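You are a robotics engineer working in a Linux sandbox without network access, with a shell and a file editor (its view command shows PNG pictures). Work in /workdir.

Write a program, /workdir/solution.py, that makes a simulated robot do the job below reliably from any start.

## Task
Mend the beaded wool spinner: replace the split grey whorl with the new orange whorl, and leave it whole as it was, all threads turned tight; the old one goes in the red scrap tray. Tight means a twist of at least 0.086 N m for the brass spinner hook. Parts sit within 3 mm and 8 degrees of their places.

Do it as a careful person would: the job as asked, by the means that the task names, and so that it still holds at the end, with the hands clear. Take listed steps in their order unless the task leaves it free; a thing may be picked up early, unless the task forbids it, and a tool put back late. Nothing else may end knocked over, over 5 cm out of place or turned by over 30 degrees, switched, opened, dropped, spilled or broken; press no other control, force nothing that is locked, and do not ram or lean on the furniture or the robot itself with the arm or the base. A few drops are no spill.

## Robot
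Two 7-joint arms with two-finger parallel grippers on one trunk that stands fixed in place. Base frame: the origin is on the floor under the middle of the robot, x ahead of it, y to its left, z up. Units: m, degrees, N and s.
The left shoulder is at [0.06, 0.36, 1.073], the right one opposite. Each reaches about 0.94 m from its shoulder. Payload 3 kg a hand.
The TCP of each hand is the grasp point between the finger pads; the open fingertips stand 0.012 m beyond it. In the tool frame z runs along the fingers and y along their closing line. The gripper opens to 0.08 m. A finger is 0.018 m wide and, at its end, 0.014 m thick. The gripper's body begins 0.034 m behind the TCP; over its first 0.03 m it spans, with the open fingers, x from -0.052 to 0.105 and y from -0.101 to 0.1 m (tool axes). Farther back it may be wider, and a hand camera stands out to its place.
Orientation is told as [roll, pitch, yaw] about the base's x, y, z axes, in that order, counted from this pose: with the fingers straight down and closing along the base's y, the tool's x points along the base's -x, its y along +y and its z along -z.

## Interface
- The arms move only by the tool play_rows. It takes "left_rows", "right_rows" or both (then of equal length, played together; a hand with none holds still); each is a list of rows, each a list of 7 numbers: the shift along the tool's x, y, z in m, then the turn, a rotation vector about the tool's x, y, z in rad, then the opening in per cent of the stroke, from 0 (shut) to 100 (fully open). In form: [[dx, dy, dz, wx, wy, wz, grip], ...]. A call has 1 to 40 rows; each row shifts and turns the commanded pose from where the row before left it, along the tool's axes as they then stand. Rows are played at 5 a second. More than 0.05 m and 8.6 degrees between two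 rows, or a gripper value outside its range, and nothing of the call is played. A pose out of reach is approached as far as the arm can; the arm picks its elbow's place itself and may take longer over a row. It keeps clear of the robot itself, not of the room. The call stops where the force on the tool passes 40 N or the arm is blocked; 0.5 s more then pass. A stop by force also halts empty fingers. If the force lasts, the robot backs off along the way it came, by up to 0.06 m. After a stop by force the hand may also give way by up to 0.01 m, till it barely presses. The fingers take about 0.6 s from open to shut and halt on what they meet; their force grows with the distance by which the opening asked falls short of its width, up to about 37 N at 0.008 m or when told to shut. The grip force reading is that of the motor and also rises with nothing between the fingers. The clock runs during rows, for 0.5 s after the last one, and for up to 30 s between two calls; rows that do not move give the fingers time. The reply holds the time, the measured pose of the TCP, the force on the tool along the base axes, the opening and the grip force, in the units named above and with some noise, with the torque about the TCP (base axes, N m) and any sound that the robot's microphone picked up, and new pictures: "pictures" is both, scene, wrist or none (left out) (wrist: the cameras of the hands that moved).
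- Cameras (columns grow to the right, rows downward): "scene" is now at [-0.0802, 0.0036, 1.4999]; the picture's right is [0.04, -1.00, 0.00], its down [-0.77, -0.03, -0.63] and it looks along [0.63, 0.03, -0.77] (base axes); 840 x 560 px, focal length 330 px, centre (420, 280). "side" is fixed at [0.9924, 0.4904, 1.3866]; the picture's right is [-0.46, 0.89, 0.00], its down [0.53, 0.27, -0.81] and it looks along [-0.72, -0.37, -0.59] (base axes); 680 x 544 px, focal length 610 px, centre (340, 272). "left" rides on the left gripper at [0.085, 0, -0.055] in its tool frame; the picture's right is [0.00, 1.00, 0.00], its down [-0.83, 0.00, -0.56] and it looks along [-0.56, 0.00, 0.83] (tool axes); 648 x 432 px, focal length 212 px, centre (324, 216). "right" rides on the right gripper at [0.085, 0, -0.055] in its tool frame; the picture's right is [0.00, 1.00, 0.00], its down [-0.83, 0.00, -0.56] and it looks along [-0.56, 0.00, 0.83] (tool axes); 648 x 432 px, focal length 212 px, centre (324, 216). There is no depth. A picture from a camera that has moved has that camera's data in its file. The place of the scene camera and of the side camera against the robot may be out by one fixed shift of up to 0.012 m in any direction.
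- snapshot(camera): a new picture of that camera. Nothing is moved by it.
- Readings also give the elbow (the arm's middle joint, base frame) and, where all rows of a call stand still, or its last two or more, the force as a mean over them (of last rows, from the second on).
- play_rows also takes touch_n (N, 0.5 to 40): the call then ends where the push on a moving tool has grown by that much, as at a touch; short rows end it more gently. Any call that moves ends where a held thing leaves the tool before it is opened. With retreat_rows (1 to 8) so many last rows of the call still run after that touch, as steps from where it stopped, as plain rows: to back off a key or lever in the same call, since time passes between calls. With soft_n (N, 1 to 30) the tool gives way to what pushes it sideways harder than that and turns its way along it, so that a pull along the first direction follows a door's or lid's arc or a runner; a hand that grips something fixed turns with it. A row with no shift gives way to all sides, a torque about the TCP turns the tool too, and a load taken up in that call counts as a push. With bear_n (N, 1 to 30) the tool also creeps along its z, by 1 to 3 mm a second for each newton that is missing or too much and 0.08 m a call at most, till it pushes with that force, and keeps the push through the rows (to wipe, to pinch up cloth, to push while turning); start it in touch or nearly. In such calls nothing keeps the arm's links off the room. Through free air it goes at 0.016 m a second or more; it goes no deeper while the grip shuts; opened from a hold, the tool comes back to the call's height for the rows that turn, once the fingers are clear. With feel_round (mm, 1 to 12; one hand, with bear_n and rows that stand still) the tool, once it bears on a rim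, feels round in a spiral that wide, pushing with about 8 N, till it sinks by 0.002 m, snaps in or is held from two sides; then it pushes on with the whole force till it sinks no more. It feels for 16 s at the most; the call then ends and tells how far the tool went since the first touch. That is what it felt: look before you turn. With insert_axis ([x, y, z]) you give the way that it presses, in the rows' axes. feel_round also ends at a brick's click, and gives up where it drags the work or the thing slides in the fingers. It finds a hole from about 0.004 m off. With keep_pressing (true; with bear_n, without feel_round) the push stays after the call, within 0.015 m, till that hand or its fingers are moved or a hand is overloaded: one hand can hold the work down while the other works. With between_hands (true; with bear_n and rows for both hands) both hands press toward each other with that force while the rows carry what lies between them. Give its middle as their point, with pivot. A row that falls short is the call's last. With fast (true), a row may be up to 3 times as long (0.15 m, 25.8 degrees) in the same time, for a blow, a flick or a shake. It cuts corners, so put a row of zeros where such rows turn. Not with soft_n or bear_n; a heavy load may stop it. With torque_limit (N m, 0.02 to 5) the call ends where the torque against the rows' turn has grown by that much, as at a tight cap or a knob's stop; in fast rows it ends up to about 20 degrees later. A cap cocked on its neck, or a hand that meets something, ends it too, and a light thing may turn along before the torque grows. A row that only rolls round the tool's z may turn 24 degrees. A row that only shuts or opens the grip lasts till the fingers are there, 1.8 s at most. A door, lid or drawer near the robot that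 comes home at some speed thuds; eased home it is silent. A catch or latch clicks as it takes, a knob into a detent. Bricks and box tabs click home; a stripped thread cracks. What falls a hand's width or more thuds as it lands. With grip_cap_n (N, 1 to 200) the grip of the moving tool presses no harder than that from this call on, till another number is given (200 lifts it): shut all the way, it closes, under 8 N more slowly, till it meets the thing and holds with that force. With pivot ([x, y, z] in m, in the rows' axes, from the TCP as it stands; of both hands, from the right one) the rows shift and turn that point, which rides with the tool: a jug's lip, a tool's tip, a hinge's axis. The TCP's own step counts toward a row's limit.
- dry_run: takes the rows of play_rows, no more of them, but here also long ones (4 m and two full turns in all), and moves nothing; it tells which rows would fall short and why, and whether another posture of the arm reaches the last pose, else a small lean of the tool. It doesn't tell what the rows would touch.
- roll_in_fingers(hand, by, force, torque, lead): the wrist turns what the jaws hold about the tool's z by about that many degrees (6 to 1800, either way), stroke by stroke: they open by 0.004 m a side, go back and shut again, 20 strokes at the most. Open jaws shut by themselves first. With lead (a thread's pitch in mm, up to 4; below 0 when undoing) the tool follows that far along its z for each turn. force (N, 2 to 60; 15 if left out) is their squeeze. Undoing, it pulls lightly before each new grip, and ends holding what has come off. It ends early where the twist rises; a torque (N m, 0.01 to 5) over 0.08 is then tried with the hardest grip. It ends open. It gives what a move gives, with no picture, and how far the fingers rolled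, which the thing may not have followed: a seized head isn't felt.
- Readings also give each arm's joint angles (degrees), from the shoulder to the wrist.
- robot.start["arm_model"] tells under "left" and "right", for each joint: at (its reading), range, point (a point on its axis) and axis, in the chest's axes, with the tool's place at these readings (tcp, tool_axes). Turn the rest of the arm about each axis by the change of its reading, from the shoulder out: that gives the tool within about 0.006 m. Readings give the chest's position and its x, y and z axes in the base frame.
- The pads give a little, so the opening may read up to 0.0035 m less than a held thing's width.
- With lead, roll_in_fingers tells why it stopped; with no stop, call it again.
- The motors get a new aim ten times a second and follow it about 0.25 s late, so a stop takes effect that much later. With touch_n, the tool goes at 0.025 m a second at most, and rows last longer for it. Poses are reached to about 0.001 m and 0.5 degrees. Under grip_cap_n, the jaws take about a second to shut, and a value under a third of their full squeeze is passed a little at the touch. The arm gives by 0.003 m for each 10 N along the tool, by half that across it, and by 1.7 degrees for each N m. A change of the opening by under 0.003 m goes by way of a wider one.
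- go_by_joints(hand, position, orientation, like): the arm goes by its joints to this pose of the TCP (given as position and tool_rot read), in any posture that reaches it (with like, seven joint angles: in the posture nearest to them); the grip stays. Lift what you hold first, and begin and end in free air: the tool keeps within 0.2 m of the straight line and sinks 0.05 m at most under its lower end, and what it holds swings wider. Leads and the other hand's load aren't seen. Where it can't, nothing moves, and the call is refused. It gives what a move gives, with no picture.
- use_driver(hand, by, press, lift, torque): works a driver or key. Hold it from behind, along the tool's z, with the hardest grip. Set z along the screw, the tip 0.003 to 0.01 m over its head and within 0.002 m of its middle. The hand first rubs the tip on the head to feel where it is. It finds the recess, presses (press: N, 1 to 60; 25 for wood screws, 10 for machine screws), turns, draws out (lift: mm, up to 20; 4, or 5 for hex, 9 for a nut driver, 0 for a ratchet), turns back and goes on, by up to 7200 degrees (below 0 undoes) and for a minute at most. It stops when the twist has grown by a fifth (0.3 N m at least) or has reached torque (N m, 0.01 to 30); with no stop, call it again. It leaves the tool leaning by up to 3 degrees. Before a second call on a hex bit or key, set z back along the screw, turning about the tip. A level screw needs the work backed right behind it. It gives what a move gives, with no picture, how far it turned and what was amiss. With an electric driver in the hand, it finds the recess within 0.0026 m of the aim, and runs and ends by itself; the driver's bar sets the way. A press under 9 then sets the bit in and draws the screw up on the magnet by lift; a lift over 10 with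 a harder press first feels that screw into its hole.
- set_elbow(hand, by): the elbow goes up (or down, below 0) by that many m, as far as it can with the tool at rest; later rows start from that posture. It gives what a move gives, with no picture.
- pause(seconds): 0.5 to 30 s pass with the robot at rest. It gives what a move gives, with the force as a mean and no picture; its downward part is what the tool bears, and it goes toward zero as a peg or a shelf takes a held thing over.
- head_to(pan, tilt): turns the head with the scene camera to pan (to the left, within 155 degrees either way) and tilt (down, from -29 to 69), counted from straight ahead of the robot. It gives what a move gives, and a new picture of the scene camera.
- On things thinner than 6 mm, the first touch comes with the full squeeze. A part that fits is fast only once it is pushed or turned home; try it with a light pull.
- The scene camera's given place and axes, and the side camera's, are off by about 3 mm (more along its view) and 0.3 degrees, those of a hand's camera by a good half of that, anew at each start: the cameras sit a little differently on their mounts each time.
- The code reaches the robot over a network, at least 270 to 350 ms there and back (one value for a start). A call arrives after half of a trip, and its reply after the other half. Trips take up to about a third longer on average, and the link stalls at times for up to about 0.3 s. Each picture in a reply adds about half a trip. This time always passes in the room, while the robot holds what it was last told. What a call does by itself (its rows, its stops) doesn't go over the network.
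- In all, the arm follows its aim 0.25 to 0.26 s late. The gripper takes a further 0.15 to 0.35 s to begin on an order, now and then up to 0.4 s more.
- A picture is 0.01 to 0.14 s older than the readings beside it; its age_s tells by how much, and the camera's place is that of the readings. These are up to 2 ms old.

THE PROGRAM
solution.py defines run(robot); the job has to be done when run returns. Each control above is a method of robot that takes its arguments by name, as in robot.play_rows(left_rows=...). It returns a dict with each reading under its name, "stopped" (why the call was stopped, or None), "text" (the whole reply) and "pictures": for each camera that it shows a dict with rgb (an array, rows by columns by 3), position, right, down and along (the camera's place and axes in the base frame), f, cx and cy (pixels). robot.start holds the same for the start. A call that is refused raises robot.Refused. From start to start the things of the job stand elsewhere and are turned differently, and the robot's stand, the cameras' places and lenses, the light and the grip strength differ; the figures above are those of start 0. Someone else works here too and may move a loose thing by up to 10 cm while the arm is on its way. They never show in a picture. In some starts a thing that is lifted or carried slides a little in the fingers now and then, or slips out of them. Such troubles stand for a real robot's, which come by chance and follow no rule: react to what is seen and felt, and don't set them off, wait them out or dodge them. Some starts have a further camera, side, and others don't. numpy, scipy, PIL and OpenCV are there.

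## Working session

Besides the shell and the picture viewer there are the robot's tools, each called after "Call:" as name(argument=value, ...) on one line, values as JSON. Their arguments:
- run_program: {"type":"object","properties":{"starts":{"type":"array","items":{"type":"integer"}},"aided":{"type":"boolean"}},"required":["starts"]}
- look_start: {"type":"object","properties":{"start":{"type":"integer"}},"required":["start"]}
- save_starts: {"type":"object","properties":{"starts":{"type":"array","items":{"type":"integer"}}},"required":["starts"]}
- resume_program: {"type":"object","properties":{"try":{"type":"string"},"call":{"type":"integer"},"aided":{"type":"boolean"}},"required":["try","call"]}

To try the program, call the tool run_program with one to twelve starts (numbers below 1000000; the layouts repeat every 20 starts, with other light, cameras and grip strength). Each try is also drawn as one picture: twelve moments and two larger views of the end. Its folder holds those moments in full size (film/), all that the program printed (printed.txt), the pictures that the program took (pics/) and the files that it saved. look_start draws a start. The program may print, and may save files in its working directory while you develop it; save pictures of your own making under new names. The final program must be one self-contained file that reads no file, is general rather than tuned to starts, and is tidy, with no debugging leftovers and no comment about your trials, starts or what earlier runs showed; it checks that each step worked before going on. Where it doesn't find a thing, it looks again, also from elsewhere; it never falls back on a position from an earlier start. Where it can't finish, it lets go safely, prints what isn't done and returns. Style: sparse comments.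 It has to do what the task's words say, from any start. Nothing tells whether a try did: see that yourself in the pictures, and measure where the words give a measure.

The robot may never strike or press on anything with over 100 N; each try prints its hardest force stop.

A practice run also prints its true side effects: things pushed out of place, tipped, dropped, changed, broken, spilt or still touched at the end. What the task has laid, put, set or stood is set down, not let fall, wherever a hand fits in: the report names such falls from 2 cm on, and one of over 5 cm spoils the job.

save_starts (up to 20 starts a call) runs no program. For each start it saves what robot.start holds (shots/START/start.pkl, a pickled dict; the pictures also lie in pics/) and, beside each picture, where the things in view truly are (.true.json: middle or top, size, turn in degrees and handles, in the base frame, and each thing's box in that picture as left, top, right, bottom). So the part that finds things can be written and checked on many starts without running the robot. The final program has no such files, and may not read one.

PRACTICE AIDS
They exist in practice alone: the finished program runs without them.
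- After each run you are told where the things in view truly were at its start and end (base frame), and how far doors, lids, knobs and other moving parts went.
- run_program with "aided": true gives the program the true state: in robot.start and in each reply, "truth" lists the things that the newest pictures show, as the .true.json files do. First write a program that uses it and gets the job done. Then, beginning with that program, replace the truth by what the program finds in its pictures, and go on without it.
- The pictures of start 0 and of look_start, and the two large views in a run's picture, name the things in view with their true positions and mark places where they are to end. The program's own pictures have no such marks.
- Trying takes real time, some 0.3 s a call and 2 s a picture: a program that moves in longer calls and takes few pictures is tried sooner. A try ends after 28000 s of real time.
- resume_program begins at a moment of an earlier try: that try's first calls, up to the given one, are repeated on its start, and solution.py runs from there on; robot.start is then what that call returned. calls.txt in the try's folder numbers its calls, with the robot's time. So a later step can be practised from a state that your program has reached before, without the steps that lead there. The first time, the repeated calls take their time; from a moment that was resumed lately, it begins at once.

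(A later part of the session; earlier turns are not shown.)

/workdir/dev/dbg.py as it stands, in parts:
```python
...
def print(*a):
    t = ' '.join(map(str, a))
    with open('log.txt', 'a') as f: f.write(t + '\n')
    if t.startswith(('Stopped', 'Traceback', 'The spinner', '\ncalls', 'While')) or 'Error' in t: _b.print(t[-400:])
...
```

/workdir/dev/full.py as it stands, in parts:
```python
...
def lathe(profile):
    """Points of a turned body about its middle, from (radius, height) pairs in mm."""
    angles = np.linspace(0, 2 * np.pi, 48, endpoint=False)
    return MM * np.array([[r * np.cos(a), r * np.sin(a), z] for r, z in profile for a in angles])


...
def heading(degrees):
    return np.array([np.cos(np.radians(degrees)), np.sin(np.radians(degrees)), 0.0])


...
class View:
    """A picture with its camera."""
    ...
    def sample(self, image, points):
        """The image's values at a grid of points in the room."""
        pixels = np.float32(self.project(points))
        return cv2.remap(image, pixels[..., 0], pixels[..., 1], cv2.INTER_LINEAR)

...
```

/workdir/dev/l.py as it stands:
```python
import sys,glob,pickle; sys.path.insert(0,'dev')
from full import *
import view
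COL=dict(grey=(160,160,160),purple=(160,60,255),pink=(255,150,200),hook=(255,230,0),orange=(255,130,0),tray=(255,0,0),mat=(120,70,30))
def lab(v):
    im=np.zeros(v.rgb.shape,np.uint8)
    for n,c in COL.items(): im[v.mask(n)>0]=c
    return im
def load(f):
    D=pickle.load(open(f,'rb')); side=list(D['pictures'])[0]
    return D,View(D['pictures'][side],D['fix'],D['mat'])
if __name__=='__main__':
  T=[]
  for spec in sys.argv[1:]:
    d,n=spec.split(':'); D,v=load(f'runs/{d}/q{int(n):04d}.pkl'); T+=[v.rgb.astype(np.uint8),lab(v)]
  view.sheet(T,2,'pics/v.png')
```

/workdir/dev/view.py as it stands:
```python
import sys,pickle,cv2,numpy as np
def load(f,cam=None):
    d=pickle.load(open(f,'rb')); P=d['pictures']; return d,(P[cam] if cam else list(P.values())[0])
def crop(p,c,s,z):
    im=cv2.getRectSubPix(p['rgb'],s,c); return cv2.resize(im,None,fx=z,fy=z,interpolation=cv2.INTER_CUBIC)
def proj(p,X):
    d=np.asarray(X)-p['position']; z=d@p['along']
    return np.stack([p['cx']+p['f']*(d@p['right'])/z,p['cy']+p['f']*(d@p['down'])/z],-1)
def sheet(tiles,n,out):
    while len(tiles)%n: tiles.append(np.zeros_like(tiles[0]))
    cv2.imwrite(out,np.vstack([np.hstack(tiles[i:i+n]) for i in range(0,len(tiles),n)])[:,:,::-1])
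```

```bash
cd /workdir; for s in 43 46 48 49 50 51 55 57 59 64 65 74; do echo == $s; grep "!!\|Could" runs/021_start$s/log.txt | grep -v "hook moved.*0.9[23].\] ->" | cut -c1-150 | uniq -c | sed 's/^ *1 //' | head -16; done
```

```text
== 43
  !! #149 in hand pink off [-0.4 -0.4  2.2] tilt 20 pitch -0 w 0.0172
  !! #234 in hand orange off [ 3.5  0.4 -0. ] tilt 3 pitch -9 w 0.052
  !! #236 in hand orange off [ 4.  -0.4  0.1] tilt 3 pitch -9 w 0.052
  !! #303 in hand pink off [-0.7 -0.1  1.8] tilt 14 pitch -6 w 0.0171
  !! #305 in hand pink off [-1.5 -0.4  1.6] tilt 14 pitch -6 w 0.0171
== 46
  !! #118 in hand hook off [ 1.5 -0.4 -1.3] tilt 1 pitch 0 w 0.0169
  !! #228 in hand orange off [-2.   1.2  4.7] tilt 12 pitch -12 w 0.0518
  !! #230 in hand orange off [-3.6  0.4  5.4] tilt 12 pitch -12 w 0.0518
  !! #290 in hand orange off [-4.3  0.3  1.7] tilt 1 pitch -11 w 0.0518
  !! #292 in hand orange off [-3.   0.1  0.7] tilt 1 pitch -11 w 0.0518
  !! #363 in hand purple off [-0.4  0.2  1.9] tilt 0 pitch -0 w 0.0176
  !! #365 in hand purple off [0.2 0.1 1.5] tilt 0 pitch -0 w 0.0176
  !! #390 hook moved [ 0.529 -0.095  0.763] -> [ 0.584 -0.071  0.763] tilt 0
  !! #446 in hand hook off [-1.8  0.1  1.5] tilt 0 pitch -12 w 0.0173
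  !! #448 in hand hook off [-1.9 -0.4  1.2] tilt 0 pitch -12 w 0.0173
Could not screw on the hook: row 1 steps farther than a row can; nothing moved. Trying again.
== 48
Could not lay the grey whorl in the tray: it is no longer where it was seen. Trying again.
Could not lay the grey whorl in the tray: the hand was stopped (stopped in row 1 (left hand): the force on the tool changed by as much as was asked; t
      3 Could not lay the grey whorl in the tray: it is no longer where it was seen. Trying again.
  !! #369 in hand orange off [0.2 0.4 0.6] tilt 3 pitch -3 w 0.053
  !! #371 in hand orange off [ 0.2 -0.4  0.1] tilt 3 pitch -3 w 0.053
  !! #446 in hand pink off [-1.6  0.4  0.8] tilt 1 pitch 0 w 0.017
      3 Could not see that the grey whorl lies in the tray: it is no longer where it was seen. Trying again.
== 49
  !! #204 in hand grey off [ 1.6  0.2 -0.4] tilt 2 pitch -0 w 0.0522
  !! #235 in hand orange off [-1.5  0.3  1.6] tilt 2 pitch -4 w 0.0531
  !! #237 in hand orange off [-1.5 -0.2  0.3] tilt 2 pitch -4 w 0.0531
  !! #343 in hand pink off [-1.8 -0.  -0.1] tilt 0 pitch -0 w 0.0174
  !! #369 hook moved [ 0.552 -0.117  0.763] -> [ 0.525 -0.031  0.763] tilt 0
Could not screw on the hook: it is no longer where it was seen. Trying again.
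  !! #395 in hand hook off [ 1.7 -0.7 -0.9] tilt 0 pitch -6 w 0.0167
  !! #397 in hand hook off [ 2.  -0.  -0.6] tilt 0 pitch -6 w 0.0167
== 50
Could not take off the brass hook: the steadying hand missed the shaft. Trying again.
  !! #171 in hand pink off [ 0.5 -0.1 -1.6] tilt 1 pitch 0 w 0.0178
  !! #364 in hand hook off [-1.5 -0.5  0. ] tilt 0 pitch -0 w 0.0169
== 51
  !! #186 pink moved [0.499 0.091 0.755] -> [0.564 0.049 0.755] tilt 0
  !! #201 t378.7 play_rows ['stopped in row 2 (left hand): the held thing left the tool; the commanded pose is now the measured one']
Could not lay the grey whorl in the tray: it is no longer in the fingers. Trying again.
  !! #225 in hand grey off [1.9 0.2 0.9] tilt 1 pitch 0 w 0.0525
      2 Could not put on the new orange whorl: it is no longer where it was seen. Trying again.
  !! #279 in hand orange off [1.1 0.4 0.6] tilt 3 pitch -15 w 0.052
  !! #281 in hand orange off [ 1.7 -0.3 -0.1] tilt 3 pitch -15 w 0.052
  !! #311 hook moved [0.553 0.019 0.763] -> [0.552 0.027 0.763] tilt 0
  !! #311 grey moved [0.664 0.171 0.759] -> [0.667 0.177 0.759] tilt 0
  !! #311 orange moved [0.602 0.111 0.87 ] -> [0.603 0.12  0.87 ] tilt 2
  !! #311 tray moved [0.666 0.17  0.759] -> [0.669 0.177 0.759] tilt 0
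  !! #311 shaft moved [0.603 0.111 0.83 ] -> [0.604 0.119 0.83 ] tilt 2
  !! #311 board moved [0.606 0.114 0.766] -> [0.607 0.121 0.766] tilt 0
  !! #315 in hand purple off [ 2.1  0.  -0.5] tilt 1 pitch -0 w 0.0174
  !! #396 in hand hook off [ 1.6  0.  -0.6] tilt 0 pitch 0 w 0.0169
== 55
Could not take off the brass hook: there is no free spot for it. Trying again.
  !! #140 in hand hook off [ 0.2 -0.5  2.2] tilt 0 pitch 0 w 0.0171
  !! #143 in hand hook off [ 0.4 -0.1  2. ] tilt 0 pitch 0 w 0.0171
  !! #145 in hand hook off [ 0.6 -0.2  2.4] tilt 0 pitch 0 w 0.0171
  !! #147 in hand hook off [0.8 0.1 2.3] tilt 0 pitch 0 w 0.0171
  !! #149 in hand hook off [ 0.9 -0.1  2.1] tilt 0 pitch 0 w 0.0171
Could not take off the brass hook: there is no free spot for it. Trying again.
  !! #152 in hand hook off [ 0.6 -0.2  2. ] tilt 0 pitch 0 w 0.0171
  !! #155 in hand hook off [-1.8 -0.1  0.7] tilt 0 pitch 0 w 0.0171
  !! #157 in hand hook off [-1.4 -0.1  2.8] tilt 0 pitch 0 w 0.0169
  !! #159 in hand hook off [-1.9  0.3  2. ] tilt 0 pitch 0 w 0.0169
  !! #161 in hand hook off [-1.4 -0.2  2.6] tilt 0 pitch 0 w 0.0169
Could not take off the brass hook: there is no free spot for it. Trying again.
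  !! #164 in hand hook off [-2.4  0.3  4.3] tilt 1 pitch 0 w 0.0169
  !! #172 in hand hook off [-1.  -0.6  2.2] tilt 0 pitch 0 w 0.0169
  !! #175 in hand hook off [-0.8 -0.4  2.7] tilt 0 pitch 0 w 0.0169
== 57
  !! #187 in hand purple off [ 2.5 -0.2 -0.9] tilt 3 pitch -0 w 0.0172
  !! #258 in hand orange off [ 2.  -0.2 -1.5] tilt 12 pitch -12 w 0.0522
  !! #260 in hand orange off [ 2.   0.2 -1.5] tilt 12 pitch -12 w 0.0522
  !! #317 in hand orange off [1.4 0.1 1.9] tilt 13 pitch -12 w 0.0521
  !! #319 in hand orange off [ 1.7 -0.2  1.9] tilt 12 pitch -12 w 0.0521
  !! #438 in hand hook off [ 0.7 -0.2  2.1] tilt 1 pitch -0 w 0.017
  !! #440 in hand hook off [-0.2  0.5  2.1] tilt 1 pitch -0 w 0.017
== 59
Could not take off the brass hook: the steadying hand missed the shaft. Trying again.
  !! #172 in hand pink off [-0.8 -0.6  1.8] tilt 16 pitch 0 w 0.0174
     10 Could not put on the new orange whorl: the hand was stopped (stopped in row 1 (left hand): the force on the tool changed by as much as was asked; the 
== 64
  !! #183 in hand purple off [ 2.4 -0.4 -1.6] tilt 0 pitch 0 w 0.0173
  !! #246 in hand orange off [-1.5  0.4  0.7] tilt 3 pitch 0 w 0.0529
  !! #278 hook moved [ 0.474 -0.04   0.763] -> [ 0.476 -0.033  0.763] tilt 0
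  !! #278 pink moved [0.601 0.115 0.755] -> [0.606 0.12  0.755] tilt 0
  !! #278 grey moved [0.661 0.056 0.759] -> [0.666 0.06  0.759] tilt 0
  !! #278 orange moved [0.566 0.005 0.87 ] -> [0.571 0.012 0.87 ] tilt 2
  !! #278 tray moved [0.66  0.057 0.759] -> [0.665 0.061 0.759] tilt 0
  !! #278 shaft moved [0.567 0.006 0.83 ] -> [0.571 0.011 0.83 ] tilt 2
== 65
  !! #202 in hand grey off [ 2.7 -0.7 -0.4] tilt 1 pitch -0 w 0.0526
  !! #206 in hand grey off [ 2.6 -0.  -0.4] tilt 0 pitch -0 w 0.0526
  !! #286 in hand purple off [0.3 0.3 1.5] tilt 0 pitch 0 w 0.0175
== 74
  !! #244 in hand orange off [ 0.2 -0.2  4.8] tilt 2 pitch 2 w 0.0523
  !! #246 in hand orange off [ 0.2 -0.3  4.7] tilt 2 pitch 2 w 0.0523
Could not put on the new orange whorl: it does not go over the pin. Trying again.
  !! #385 in hand orange off [ 1.7 -0.1  4.9] tilt 12 pitch -12 w 0.0523
  !! #387 in hand orange off [ 1.5 -0.1  4.2] tilt 12 pitch -12 w 0.0523
  !! #468 in hand purple off [ 0.1 -0.2  1.1] tilt 8 pitch -6 w 0.0173
  !! #503 in hand pink off [ 0.  -0.5  3.5] tilt 20 pitch 0 w 0.0174
  !! #505 in hand pink off [-0.3  0.1  2.8] tilt 20 pitch 0 w 0.0174
```

```bash
cd /workdir; c() { sed 's/  */ /g; s/0\.\([0-9]\)/.\1/g' | cut -c1-${1:-170}; }; echo 50; grep -B6 -A3 "missed the shaft" runs/021_start50/log.txt | c; echo 59;  grep -B4 -A3 "missed the shaft" runs/021_start59/log.txt | c; grep -A6 -m1 "> bring(orange" runs/021_start59/log.txt | c 260; echo 55; grep "survey\|calib" runs/021_start55/log.txt | head -8 | c; echo 51; grep -B6 -A12 "left the tool" runs/021_start51/log.txt | c 200; echo 48; grep -A14 -m1 "> scrap" runs/021_start48/log.txt | c 220
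```

```text
50
 #16 calibrate() -> None [.6023 .1124 .8624] fix [ 2.0797 -.6898 1.0665 -1.0497 -.6994 1.9019] mat [89.293 71.9526 58.248 ]
 #21 survey {'orange': [.594, .01]} tray ([.6957 .1632 .7584],45) spots 179 seen ['orange']
#21 t31.4 > bring(hook,park,is_off)
 #25 sight(hook) -> P([.6021 .1124 .9107] [0. 0.]) [hook [.602, .112, .92] y-135.0 t0] collar [.6026 .1125]
#25 t38.8 > unscrew(hook,P([.6021 .1124 .9107] [0. 0.]))
Could not take off the brass hook: the steadying hand missed the shaft. Trying again.
#40 t68.8 > bring(hook,park,is_off)
 #44 sight(hook) -> P([.5985 .1113 .9114] [-.1 0. ]) [hook [.599, .111, .92] y-13.0 t1] collar [.6019 .1125]
#44 t75.7 > unscrew(hook,P([.5985 .1113 .9114] [-.1 0. ]))
59
 #21 survey {'orange': [.647, -.166]} tray ([.6739 .0927 .7586],33) spots 305 seen ['orange']
#21 t29.1 > bring(hook,park,is_off)
 #25 sight(hook) -> P([.6375 .0049 .9116] [ 0. -0.]) [hook [.638, .006, .92] y-135.0 t0] collar [.6377 .0049]
#25 t37.0 > unscrew(hook,P([.6375 .0049 .9116] [ 0. -0.]))
Could not take off the brass hook: the steadying hand missed the shaft. Trying again.
#40 t66.2 > bring(hook,park,is_off)
 #44 sight(hook) -> P([.639 .0022 .9113] [ 0. -0.]) [hook [.639, .003, .92] y-136.0 t1] collar [.6374 .0051]
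#44 t72.9 > unscrew(hook,P([.639 .0022 .9113] [ 0. -0.]))
#240 t434.6 > bring(orange,thread_on,is_seated)
 #244 survey {'orange': [.647, -.16], 'hook': [.598, -.094], 'pink': [.557, -.06], 'purple': [.75, .038], 'grey': [.677, .09]} tray ([.6745 .0933 .7586],36) spots 236 seen ['grey', 'orange', 'purple', 'pink', 'hook']
#244 t439.1 > pick_up(orange,P([ .6468 -.1598 .7546] [0. 0.]))
Could not put on the new orange whorl: the hand was stopped (stopped in row 1 (left hand): the force on the tool changed by as much as was asked; the commanded pose now lies on the row's line, as far along as the tool got). Trying again.
#251 t455.2 > bring(orange,thread_on,is_seated)
 #256 survey {'orange': [.647, -.16], 'hook': [.598, -.094], 'pink': [.556, -.06], 'purple': [.75, .038], 'grey': [.677, .09]} tray ([.6747 .0936 .7586],36) spots 240 seen ['grey', 'orange', 'purple', 'pink', 'hook']
#256 t462.1 > pick_up(orange,P([ .6466 -.1599 .7546] [0. 0.]))
55
 #16 calibrate() -> None [.5667 .077 .8625] fix [ 1.6451 .5144 .1629 .6239 -.3005 1.4037] mat [92.3018 72.9336 58. ]
 #21 survey {'orange': [.443, .033]} tray ([.6484 .1082 .7585],48) spots 5 seen ['orange']
 #129 survey {'orange': [.447, .04]} tray ([.6486 .1072 .7585],51) spots 42 seen ['orange']
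 #137 survey {'orange': [.448, .039]} tray ([.6462 .1099 .7585],48) spots 38 seen ['orange']
 #145 survey {'orange': [.448, .038]} tray ([.6464 .1093 .7585],51) spots 1 seen ['orange']
 #149 survey {'orange': [.448, .038]} tray ([.6465 .1092 .7585],51) spots 46 seen ['orange']
 #157 survey {'orange': [.448, .038]} tray ([.6465 .1091 .7585],48) spots 0 seen ['orange']
 #161 survey {'orange': [.448, .038]} tray ([.6461 .1095 .7585],51) spots 1 seen ['orange']
51
#188 t352.6 > bring(grey,scrap,is_scrapped)
 #192 sight(grey) -> P([.6055 .113 .8697] [-.1 .3]) [grey [.605, .113, .87] y-133.0 t2] collar [.6033 .1106]
#192 t36.3 > draw_off(grey,P([.6055 .113 .8697] [-.1 .3]))
 #199 note_grasp(grey,P([.6055 .113 .8697] [-.1 .3])) -> None [grey [.605, .112, .87] y-132.0 t2] grasp [-.2508 -0. 8.4411] lp -.2 w .0527
#200 t376.4 > scrap()
 #200 tray_plan() -> (6.0000,-.1698,True) 
 !! #201 t378.7 play_rows ['stopped in row 2 (left hand): the held thing left the tool; the commanded pose is now the measured one']
Could not lay the grey whorl in the tray: it is no longer in the fingers. Trying again.
#202 t38.2 > bring(grey,scrap,is_scrapped)
 #206 survey {'orange': [.622, .044], 'hook': [.553, .019], 'pink': [.565, .05], 'purple': [.493, .053]} tray ([.6675 .1731 .7586],51) spots 191 seen ['orange', 'purple', 'pink', 'hook']
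 #210 sight(grey) -> P([.6 .1104 .8705] [-.1 -0. ]) [grey [.6, .11, .87] y-118.0 t1] collar [.6031 .1105]
#210 t391.6 > draw_off(grey,P([.6 .1104 .8705] [-.1 -0. ]))
 #216 note_grasp(grey,P([.6 .1104 .8705] [-.1 -0. ])) -> None [grey [.6, .11, .87] y-118.0 t1] grasp [-.7118 -0. 8.8943] lp .2 w .0528
#217 t407.0 > scrap()
 #217 tray_plan() -> (6.0000,.1550,True) 
 !! #225 in hand grey off [1.9 .2 .9] tilt 1 pitch 0 w .0525
 #234 survey {'orange': [.621, .043], 'hook': [.553, .019], 'pink': [.563, .05], 'purple': [.492, .053], 'grey': [.679, .169]} tray ([.6671 .1707 .7586],54) spots 195 seen ['grey', 'orange', 'purple',
#234 t439.8 > bring(orange,thread_on,is_seated)
 #238 survey {'orange': [.621, .048], 'hook': [.553, .019], 'pink': [.564, .049], 'purple': [.492, .053], 'grey': [.678, .17]} tray ([.6685 .1712 .7586],57) spots 182 seen ['grey', 'orange', 'purple',
48
#264 t457.6 > scrap()
 #264 tray_plan() -> (-177.0000,-.1221,True) 
 #281 survey {'orange': [.545, -.006], 'hook': [.54, -.117], 'pink': [.564, -.164], 'purple': [.483, -.044]} tray ([.6676 .0335 .7587],48) spots 2 seen ['orange', 'purple', 'pink', 'hook']
 #285 sight(grey) -> None [grey [.668, .034, .759] y-97.0 t0] collar [ .6018 -.0304]
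 #289 survey {'orange': [.546, -.006], 'hook': [.541, -.117], 'pink': [.564, -.164], 'purple': [.484, -.043]} tray ([.6686 .0337 .7587],48) spots 0 seen ['orange', 'purple', 'pink', 'hook']
 #293 survey {'orange': [.546, -.006], 'hook': [.54, -.116], 'pink': [.564, -.163], 'purple': [.485, -.043], 'grey': [.726, .0]} tray ([.6686 .0337 .7587],48) spots 15 seen ['grey', 'orange', 'purple', 'pink', 'hook']
#293 t506.2 > pick_up(grey,P([.7257 .0004 .7547] [0. 0.]))
Could not lay the grey whorl in the tray: it is no longer where it was seen. Trying again.
#299 t52.1 > bring(grey,scrap,is_scrapped)
 #304 survey {'orange': [.546, -.005], 'hook': [.539, -.116], 'pink': [.565, -.163], 'purple': [.484, -.042], 'grey': [.726, .0]} tray ([.6678 .0341 .7587],51) spots 4 seen ['orange', 'purple', 'pink', 'hook']
 #308 sight(grey) -> None [grey [.668, .034, .759] y-97.0 t0] collar [ .6018 -.0304]
 #312 survey {'orange': [.546, -.005], 'hook': [.541, -.117], 'pink': [.564, -.164], 'purple': [.484, -.043], 'grey': [.726, .0]} tray ([.669 .0347 .7587],48) spots 0 seen ['orange', 'purple', 'pink', 'hook']
 #316 survey {'orange': [.546, -.006], 'hook': [.541, -.117], 'pink': [.565, -.164], 'purple': [.484, -.043], 'grey': [.726, -.001]} tray ([.669 .0347 .7587],48) spots 4 seen ['grey', 'orange', 'purple', 'pink', 'hook']
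#316 t548.0 > pick_up(grey,P([ .7259 -.0014 .7547] [0. 0.]))
Could not lay the grey whorl in the tray: it is no longer where it was seen. Trying again.
```

```bash
cd /workdir; python dev/l.py 021_start55:145 021_start48:281 021_start48:293
```

```text
(no output)
```

View /workdir/pics/v.png

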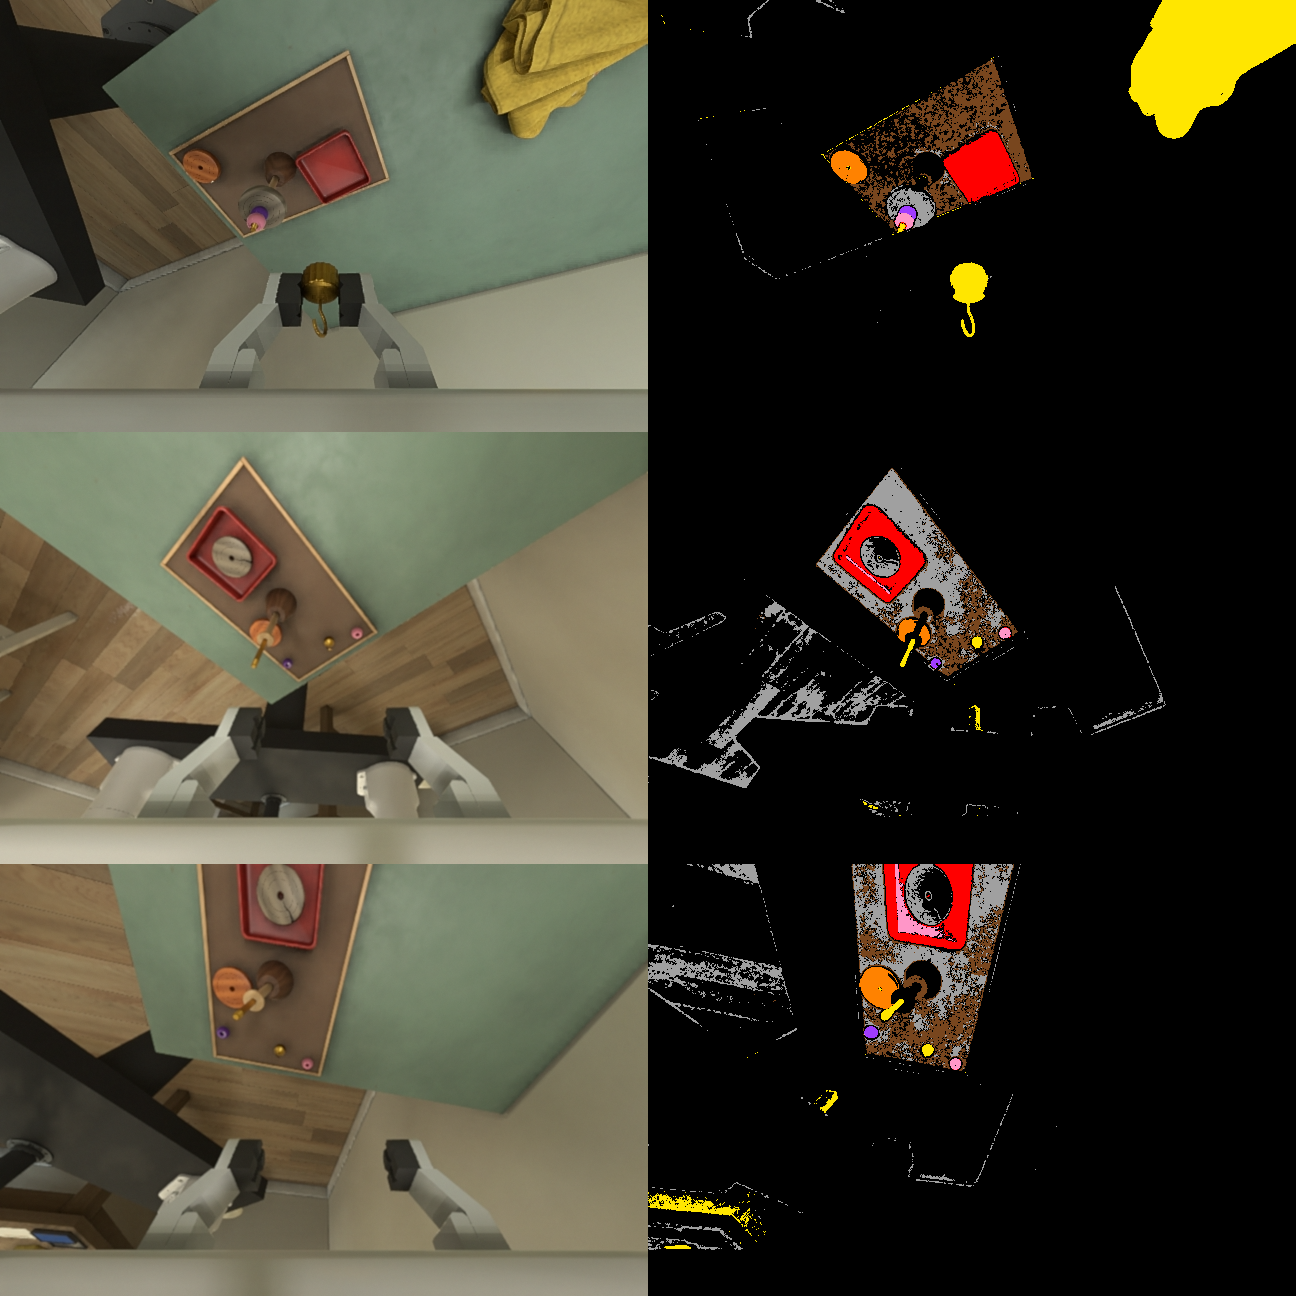

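```bash
cd /workdir; cat > dev/t10.py <<'EOF'
import glob,pickle,sys
sys.path.insert(0,'dev')
from l import *
np.set_printoptions(suppress=True,precision=3,linewidth=220)
def ch(c): return np.log((c[...,[0,2]]+4)/(c[...,[1]]+4))
def mode(x,w=0.03):
    x=x[np.random.RandomState(0).permutation(len(x))[:1500]]
    d=np.linalg.norm(x[:300,None]-x[None],axis=2)<w; m=x[d[d.sum(1).argmax()]].mean(0)
    for _ in range(3): m=x[np.linalg.norm(x-m,axis=1)<w*1.3].mean(0)
    return m,x[np.linalg.norm(x-m,axis=1)<0.08].std(0)
for d in sorted(glob.glob('runs/021*')):
    M=[];S=[];G=[];B=[]
    for f in sorted(glob.glob(d+'/q*.pkl')):
        D=pickle.load(open(f,'rb')); side=list(D['pictures'])[0]
        if D['mat'] is None or D['readings'][side+'_position'][2]<1.0: continue
        v=View(D['pictures'][side],D['fix'],D['mat']); T={t['name']:t for t in D['truth']}
        b=T.get('brown mending board')
        if not b: continue
        g=np.stack(np.meshgrid(np.linspace(-.135,.135,50),np.linspace(-.08,.08,30)),-1)
        P=np.array([*b['centre'][:2],0.748])+g[...,:1]*heading(b['yaw'])+g[...,1:]*heading(b['yaw']+90)
        c=v.sample(v.rgb,P).reshape(-1,3); c=c[c.min(1)>5]
        m,s=mode(ch(c)); M.append(m); S.append(s); B.append(np.median(c[np.linalg.norm(ch(c)-m,axis=1)<0.04].max(1))/D['mat'].max())
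        t=T.get('split grey whorl')
        if t and t['centre'][2]<0.8:
            c=v.sample(v.rgb,np.array(t['centre'])+lathe([(8,6),(14,6),(20,5)])[None])[0]; c=c[c.min(1)>5]
            if len(c)>100: G.append(np.median(ch(c),0)-m)
        ref=ch(D['mat'])
    M=np.array(M); print(d[-7:],'ref',ref,'views mean',M.mean(0)-ref,'sd',M.std(0),'max',np.abs(M-M.mean(0)).max(0),'px sd',np.mean(S,0),'bright',np.percentile(B,[0,100]).round(2),'grey-mat',G and np.median(G,0))
EOF
python dev/t10.py
```

```text
start43 ref [ 0.232 -0.3  ] views mean [-0.006  0.015] sd [0.001 0.003] max [0.004 0.007] px sd [0.014 0.016] bright [1.01 1.22] grey-mat [-0.101  0.056]
start46 ref [ 0.201 -0.184] views mean [-0.024 -0.006] sd [0.002 0.004] max [0.004 0.01 ] px sd [0.014 0.019] bright [0.9  1.16] grey-mat [-0.103  0.058]
start48 ref [ 0.271 -0.295] views mean [-0.045  0.014] sd [0.002 0.004] max [0.006 0.015] px sd [0.013 0.018] bright [0.91 1.15] grey-mat [-0.118  0.069]
start49 ref [ 0.211 -0.205] views mean [-0.002 -0.005] sd [0.001 0.003] max [0.002 0.004] px sd [0.013 0.017] bright [0.95 1.17] grey-mat [-0.113  0.071]
start50 ref [ 0.206 -0.199] views mean [-0.002 -0.009] sd [0.002 0.003] max [0.004 0.006] px sd [0.013 0.017] bright [0.93 1.12] grey-mat [-0.097  0.053]
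start51 ref [ 0.239 -0.282] views mean [-0.027  0.002] sd [0.001 0.003] max [0.003 0.005] px sd [0.014 0.019] bright [0.92 1.18] grey-mat [-0.106  0.06 ]
start55 ref [ 0.225 -0.216] views mean [-0.034 -0.018] sd [0.001 0.003] max [0.003 0.007] px sd [0.015 0.017] bright [0.85 1.19] grey-mat []
start57 ref [ 0.29  -0.359] views mean [ 0.011 -0.005] sd [0.003 0.003] max [0.005 0.008] px sd [0.015 0.018] bright [0.91 1.1 ] grey-mat [-0.107  0.062]
start59 ref [ 0.288 -0.29 ] views mean [-0.014 -0.007] sd [0.002 0.005] max [0.004 0.009] px sd [0.012 0.017] bright [0.84 1.12] grey-mat [-0.116  0.063]
start64 ref [ 0.176 -0.307] views mean [ 0.003 -0.006] sd [0.002 0.003] max [0.004 0.007] px sd [0.015 0.016] bright [0.92 1.11] grey-mat [-0.1    0.051]
start65 ref [ 0.25  -0.328] views mean [-0.004  0.003] sd [0.002 0.004] max [0.004 0.007] px sd [0.013 0.019] bright [0.96 1.26] grey-mat [-0.109  0.079]
start74 ref [ 0.243 -0.242] views mean [ 0.003 -0.005] sd [0.002 0.003] max [0.003 0.007] px sd [0.014 0.016] bright [0.89 1.18] grey-mat [-0.094  0.053]
```

```bash
cd /workdir; ls; ls dev; ls runs | tail -30; wc -l dev/p1.py dev/p2.py dev/p3.py; cat dev/mk.sh; cat dev/p1.py
```

```text
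dev
mont.py
pics
runs
shots
solution.py
start0
summ.py
base.py
dbg.py
e1.py
e10.py
e11.py
e12.py
e13.py
e14.py
e15.py
e2.py
e3.py
e4.py
e5.py
e6.py
e7.py
e8.py
e9.py
ed.py
fit.pkl
full.py
kin.py
l.py
mk.sh
p1.py
p1_v1.bak
p2.py
p2_v1.bak
p3.py
p3_v1.bak
q.py
s1.py
s2.py
s3.py
s4.py
stats.py
t1.py
t10.py
t2.py
t3.py
t4.py
t5.py
t6.py
t7.py
t8.py
t9.py
view.py
vis.py
018_start22
018_start27
018_start32
019_start40
019_start43
019_start46
019_start48
019_start49
019_start50
019_start51
019_start52
019_start55
019_start57
019_start58
019_start59
020_start40
020_start52
020_start58
021_start43
021_start46
021_start48
021_start49
021_start50
021_start51
021_start55
021_start57
021_start59
021_start64
021_start65
021_start74
  284 dev/p1.py
  126 dev/p2.py
  647 dev/p3.py
 1057 total
#!/bin/sh
cd /workdir; cat dev/p1.py dev/p2.py dev/p3.py > dev/full.py; cat dev/full.py dev/dbg.py $1 > solution.py; python -c "import solution"
"""Mend the beaded wool spinner: one hand steadies the shaft, the other swaps the whorl."""
from collections import namedtuple
from itertools import combinations

import cv2
import numpy as np
from scipy.optimize import least_squares
from scipy.spatial.transform import Rotation

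MM = 0.001
UP = np.array([0.0, 0.0, 1.0])
LEVEL = np.array([1.0, 1.0, 0.0])
DOWN = np.diag([-1.0, 1.0, -1.0])

Pose = namedtuple('Pose', 'centre axis')


def lathe(profile):
    """Points of a turned body about its middle, from (radius, height) pairs in mm."""
    angles = np.linspace(0, 2 * np.pi, 48, endpoint=False)
    return MM * np.array([[r * np.cos(a), r * np.sin(a), z] for r, z in profile for a in angles])


BEAD = lathe([(np.sqrt(9.55 ** 2 - z ** 2), z) for z in np.linspace(-7, 7, 11)])
WHORL = lathe([(12, -7), (26.9, -4.6), (26.9, 4.6), (12, 7)])
SHAPE = dict(grey=WHORL, orange=WHORL, purple=BEAD, pink=BEAD,
             hook=lathe([(8.2, -7), (8.8, -6.4), (8.8, 3.6), (3.4, 7.5)]),
             pin=lathe([(2.9, -7), (2.9, -1.2), (2.2, 0)]))
WHORLS = 'grey', 'orange'
FOOT = lathe([(26, 0), (12, 44)])
RADIUS = {name: points[:, 0].max() for name, points in SHAPE.items()}
HALF = 7 * MM
TITLE = dict(grey='split grey whorl', orange='new orange whorl', purple='purple bead', pink='pink bead',
             hook='brass hook', tray='red scrap tray')

# Heights over the collar that the whorl rests on.
SEAT = dict(grey=7 * MM, orange=7 * MM, purple=21 * MM, pink=35 * MM, hook=49 * MM, pin=49 * MM)
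MAT = -0.115
HOVER = 0.098

TRAY_SIDE, TRAY_HEIGHT = 0.09, 0.022
PITCH = 1 * MM
TIGHT = 0.135
TRIES = 10

# How far beyond the TCP a part's middle is gripped; the fingertips then end just over its foot.
DEPTH = dict(grey=9 * MM, orange=9 * MM, purple=7 * MM, pink=7 * MM, hook=7 * MM)
HOOK_OPENING = 0.027
SEARCH = MM * np.array([(x, y, 0) for x, y in ((0, 0), (0, 0), (1.5, 0), (-1.5, 0), (0, 1.2), (0, -1.2), (3, 0), (-3, 0))])
SIDE_POSTURE = [10, 50, 15, 110, 105, 72, 17]

# Direction (degrees) and distance from white in the plane of log(R/G), log(B/G), then brightness against the mat.
COLOUR = dict(purple=(42, 80, 0.35, 2, 0.2, 9), pink=(9, 38, 0.3, 0.8, 0.5, 9), tray=(-12, 7, 0.36, 2, 0.3, 9),
              orange=(-54, -30, 0.46, 1.5, 0.95, 9), hook=(-88, -57, 0.45, 3, 0.25, 9), pin=(-88, -55, 0.45, 3, 0.25, 9),
              grey=(-65, -25, 0.085, 0.195, 0.4, 1.6), mat=(-45, -24, 0.2, 0.31, 0.55, 1.35))
MAT_TINT = np.exp([0.2, 0.0, -0.14])


class Mishap(Exception):
    """A step went wrong but can be tried again."""


class Unfinished(Exception):
    """The job cannot be carried on."""


def unit(vector):
    return vector / np.linalg.norm(vector)


def heading(degrees):
    return np.array([np.cos(np.radians(degrees)), np.sin(np.radians(degrees)), 0.0])


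def bearing(vector):
    return np.degrees(np.arctan2(vector[1], vector[0]))


def wrap(degrees):
    return (degrees + 180) % 360 - 180


def span(vector):
    return np.hypot(vector[..., 0], vector[..., 1])


def hand_axes(yaw, pitch=0.0):
    """Tool axes; the camera stands opposite the yaw's heading, and a positive pitch raises it."""
    return Rotation.from_euler('ZY', [yaw, pitch], degrees=True).as_matrix() @ DOWN


def across(axis):
    """Rows: two directions square to the axis, then the axis."""
    side = unit(np.cross(axis, [0.31, 0.95, 0.05]))
    return np.array([side, np.cross(axis, side), axis])


def disc(radius):
    return cv2.getStructuringElement(cv2.MORPH_ELLIPSE, (2 * radius + 1, 2 * radius + 1))


class View:
    """A picture with its camera."""

    def __init__(self, picture, fix=np.zeros(6), mat=None):
        self.rgb = np.asarray(picture['rgb'], np.float32)
        self.f = picture['f']
        self.middle = np.array([picture['cx'], picture['cy']]) - 0.5
        self.given = np.array(picture['position']), np.array([picture[k] for k in ('right', 'down', 'along')])
        self.correct(fix)
        if mat is None:
            bright = self.rgb[self.rgb.min(2) > np.percentile(self.rgb.min(2), 85)]
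            mat = 0.55 * MAT_TINT * np.median(bright, axis=0)
        balanced = (self.rgb + 4) * MAT_TINT / (mat + 4)
        chroma = np.log(balanced[..., [0, 2]] / balanced[..., [1]])
        self.hue = np.degrees(np.arctan2(chroma[..., 1], chroma[..., 0]))
        self.strength = span(chroma)
        self.brightness = self.rgb.max(2) / mat.max()

    def correct(self, fix):
        position, axes = self.given
        self.position = position + fix[:3] @ axes
        self.axes = Rotation.from_rotvec(fix[3:]).as_matrix() @ axes

    def project(self, points):
        local = (points - self.position) @ self.axes.T
        return self.middle + self.f * local[..., :2] / np.maximum(local[..., 2:], 0.01)

    def ray(self, pixels):
        flat = (pixels - self.middle) / self.f
        return np.concatenate([flat, np.ones_like(flat[..., :1])], -1) @ self.axes

    def on_level(self, pixels, z):
        ray = self.ray(pixels)
        return self.position + ray * (z - self.position[2]) / np.minimum(ray[..., 2:], -0.01)

    def mask(self, name):
        limits = np.reshape(COLOUR[name], (3, 2))
        values = self.hue, self.strength, self.brightness
        return np.uint8(np.all([(value > low) & (value < high) for value, (low, high) in zip(values, limits)], 0))

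    def sample(self, image, points):
        """The image's values at a grid of points in the room."""
        pixels = np.float32(self.project(points))
        return cv2.remap(image, pixels[..., 0], pixels[..., 1], cv2.INTER_LINEAR)

    def blobs(self, name, least=6):
        """Centres and areas of the patches of a colour, the largest first."""
        _, _, stats, centres = cv2.connectedComponentsWithStats(self.mask(name))
        found = [(c, a) for c, a in zip(centres[1:], stats[1:, cv2.CC_STAT_AREA]) if a >= least]
        return sorted(found, key=lambda blob: -blob[1])

    def hull(self, points):
        return cv2.convexHull(self.project(points).astype(np.float32))

    def match(self, model, pose, reach):
        """The shift in pixels that lays the model best on its colours, and how well each part then agrees."""
        hulls = [self.hull(pose.centre + points @ across(pose.axis)) for _, points in model]
        x, y, width, height = cv2.boundingRect(np.vstack(hulls))
        corner, size = np.array([x - 4, y - 4]), np.array([width + 8, height + 8])
        if size.max() > 400 or np.any(np.abs(corner + size / 2 - self.middle) > self.middle + reach):
            return np.zeros(2), np.zeros(len(model))
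        window = np.float32([[1, 0, reach - corner[0]], [0, 1, reach - corner[1]]])
        covered = np.zeros(size[::-1], np.uint8)
        scores = []
        for (name, _), hull in zip(model, hulls):
            inside = cv2.fillConvexPoly(np.zeros_like(covered), np.int32((hull - corner) * 16), 1, shift=4)
            inside &= 1 - covered
            covered |= inside
            around = cv2.dilate(inside, disc(3)) - inside
            template = np.float32(inside / max(inside.sum(), 1) - around / max(around.sum(), 1))
            seen = cv2.warpAffine(np.float32(self.mask(name)), window, tuple(int(n) for n in size + 2 * reach))
            scores.append(cv2.matchTemplate(seen, template, cv2.TM_CCORR))
        x, y = cv2.minMaxLoc(sum(scores))[3]
        return np.array([x - reach, y - reach]), np.array([score[y, x] for score in scores])

    def edges(self, model, pose, shift, reach):
        """Points on the model's outline, the edges found near them, and the outline's normals."""
        frame = across(pose.axis)
        steps = np.arange(-reach - 1, reach + 1.01, 0.25)
        found, above = [], []
        for name, points in model:
            pixels = self.project(pose.centre + points @ frame)
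            order = cv2.convexHull(pixels.astype(np.float32), returnPoints=False)[:, 0]
            order = np.append(order, order[0])
            run = np.append(0, np.cumsum(span(np.diff(pixels[order], axis=0))))
            at = np.linspace(0, run[-1], 64, endpoint=False)
            rim = np.stack([np.interp(at, run, points[order, i]) for i in range(3)], 1)
            outline = self.project(pose.centre + rim @ frame)
            tangent = np.roll(outline, -1, 0) - np.roll(outline, 1, 0)
            normal = tangent[:, ::-1] * [1, -1] / span(tangent)[:, None]
            normal *= np.sign(np.sum((outline - outline.mean(0)) * normal))
            probe = np.float32((outline + shift)[:, None] + steps[:, None] * normal[:, None])
            line = cv2.remap(self.rgb, probe[..., 0], probe[..., 1], cv2.INTER_LINEAR, borderMode=cv2.BORDER_REPLICATE)
            change, offsets = np.linalg.norm(line[:, 6:] - line[:, :-6], axis=2), steps[3:-3]
            best = offsets[np.argmax(change * np.exp(-0.5 * (offsets / reach) ** 2), 1)]
            change = change * (np.abs(offsets - best[:, None]) <= 1)
            weight = np.clip(change - 0.6 * change.max(1, keepdims=True), 0, None) + 1e-9
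            offset = weight @ offsets / weight.sum(1)
            good = (change.max(1) > 10) & (np.abs(offset) < reach - 0.3)
            if name == 'pin':
                good &= rim[:, 2] > points[:, 2].min() + 0.1 * MM
            for hull in above:
                good &= np.array([cv2.pointPolygonTest(hull, tuple(p), True) < -2.5 for p in outline.tolist()])
            above.append(self.hull(pose.centre + points @ frame))
            found.append((rim[good], (outline + shift + offset[:, None] * normal)[good], normal[good]))
        return [np.vstack(column) for column in zip(*found)]


def fit(views, shifts, model, pose, spread, calibrate=False):
    """Lay the model's outline on the edges in the views; spread is how far x, y, z and the tilt may be out.

    Returns the pose, the share of the outline that lies on edges, and the correction of the camera."""
    frame = across(pose.axis)
    prior = np.array([*spread, spread[3]] + calibrate * (3 * [2.5 * MM] + 3 * [0.003]))

    def posed(x):
        if calibrate:
            for view in views:
                view.correct(x[5:] * prior[5:])
        change = x[:5] * prior[:5]
        return Pose(pose.centre + change[:3], unit(pose.axis + change[3:] @ frame[:2]))

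    def misses(x):
        now = posed(x)
        return np.concatenate([np.sum((view.project(now.centre + rim @ across(now.axis)) - edge) * normal, 1)
                               for view, (rim, edge, normal) in zip(views, marks)])

    def residuals(x):
        miss = misses(x)
        return np.append(np.sign(miss) * soft * np.sqrt(np.log1p((miss / soft) ** 2)), x)

    x = np.zeros(len(prior))
    for reach, soft in ((3.5, 3.0), (2.5, 0.6), (2.0, 0.4)):
        marks = [view.edges(model, posed(x), shift, reach) for view, shift in zip(views, shifts)]
        shifts = [np.zeros(2)] * len(views)
        x = least_squares(residuals, x, max_nfev=20).x
    share = np.sum(np.abs(misses(x)) < 0.8) / (64 * len(views) * len(model))
    return posed(x), share, x[5:] * prior[5:]


def measure(views, name, pose, spread, reach=30):
    """The pose of a part that should be near the given one, or None where it is not seen there."""
    model = [(name, SHAPE[name])]
    shifts, scores = zip(*(view.match(model, pose, reach) for view in views))
    if np.min(scores) < 0.3:
        return None
    return fit(views, shifts, model, pose, spread)[0]


def stack_model(names):
    return [(name, SHAPE[name] + SEAT[name] * UP) for name in reversed(names)]


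def crossing(views, pixels):
    """The point nearest to the rays through these pixels."""
    rays = [unit(view.ray(pixel)) for view, pixel in zip(views, pixels)]
    squares = [np.eye(3) - np.outer(ray, ray) for ray in rays]
    return np.linalg.lstsq(sum(squares), sum(s @ view.position for s, view in zip(squares, views)), rcond=None)[0]


def find_beads(views):
    """The purple bead that has the pink one just over it, or None."""
    purple = [[centre for centre, _ in view.blobs('purple', 3)[:8]] for view in views]
    best, best_score = None, 2.0
    for i, j in combinations(range(len(views)), 2):
        for a in purple[i]:
            for b in purple[j]:
                point = crossing((views[i], views[j]), (a, b))
                rays = [unit(point - views[k].position) for k in (i, j)]
                if not (0.2 < point[0] < 1.0 and abs(point[1]) < 0.7 and 0.5 < point[2] < 1.2) or rays[0] @ rays[1] > 0.98:
                    continue
                seen = []
                for view, centres in zip(views, purple):
                    slack = view.f * 0.016 / np.linalg.norm(point - view.position) + 2
                    near = [c for c in centres if span(c - view.project(point)) < slack]
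                    if near:
                        over = near[0] + view.project(point + 2 * HALF * UP) - view.project(point)
                        pink = cv2.getRectSubPix(np.float32(view.mask('pink')), (7, 7), tuple(over.tolist())).mean()
                        seen.append((view, near[0], 1 + min(pink, 0.4)))
                score = sum(weight for _, _, weight in seen)
                if score > best_score:
                    best, best_score = crossing(*list(zip(*seen))[:2]), score
    return best
```

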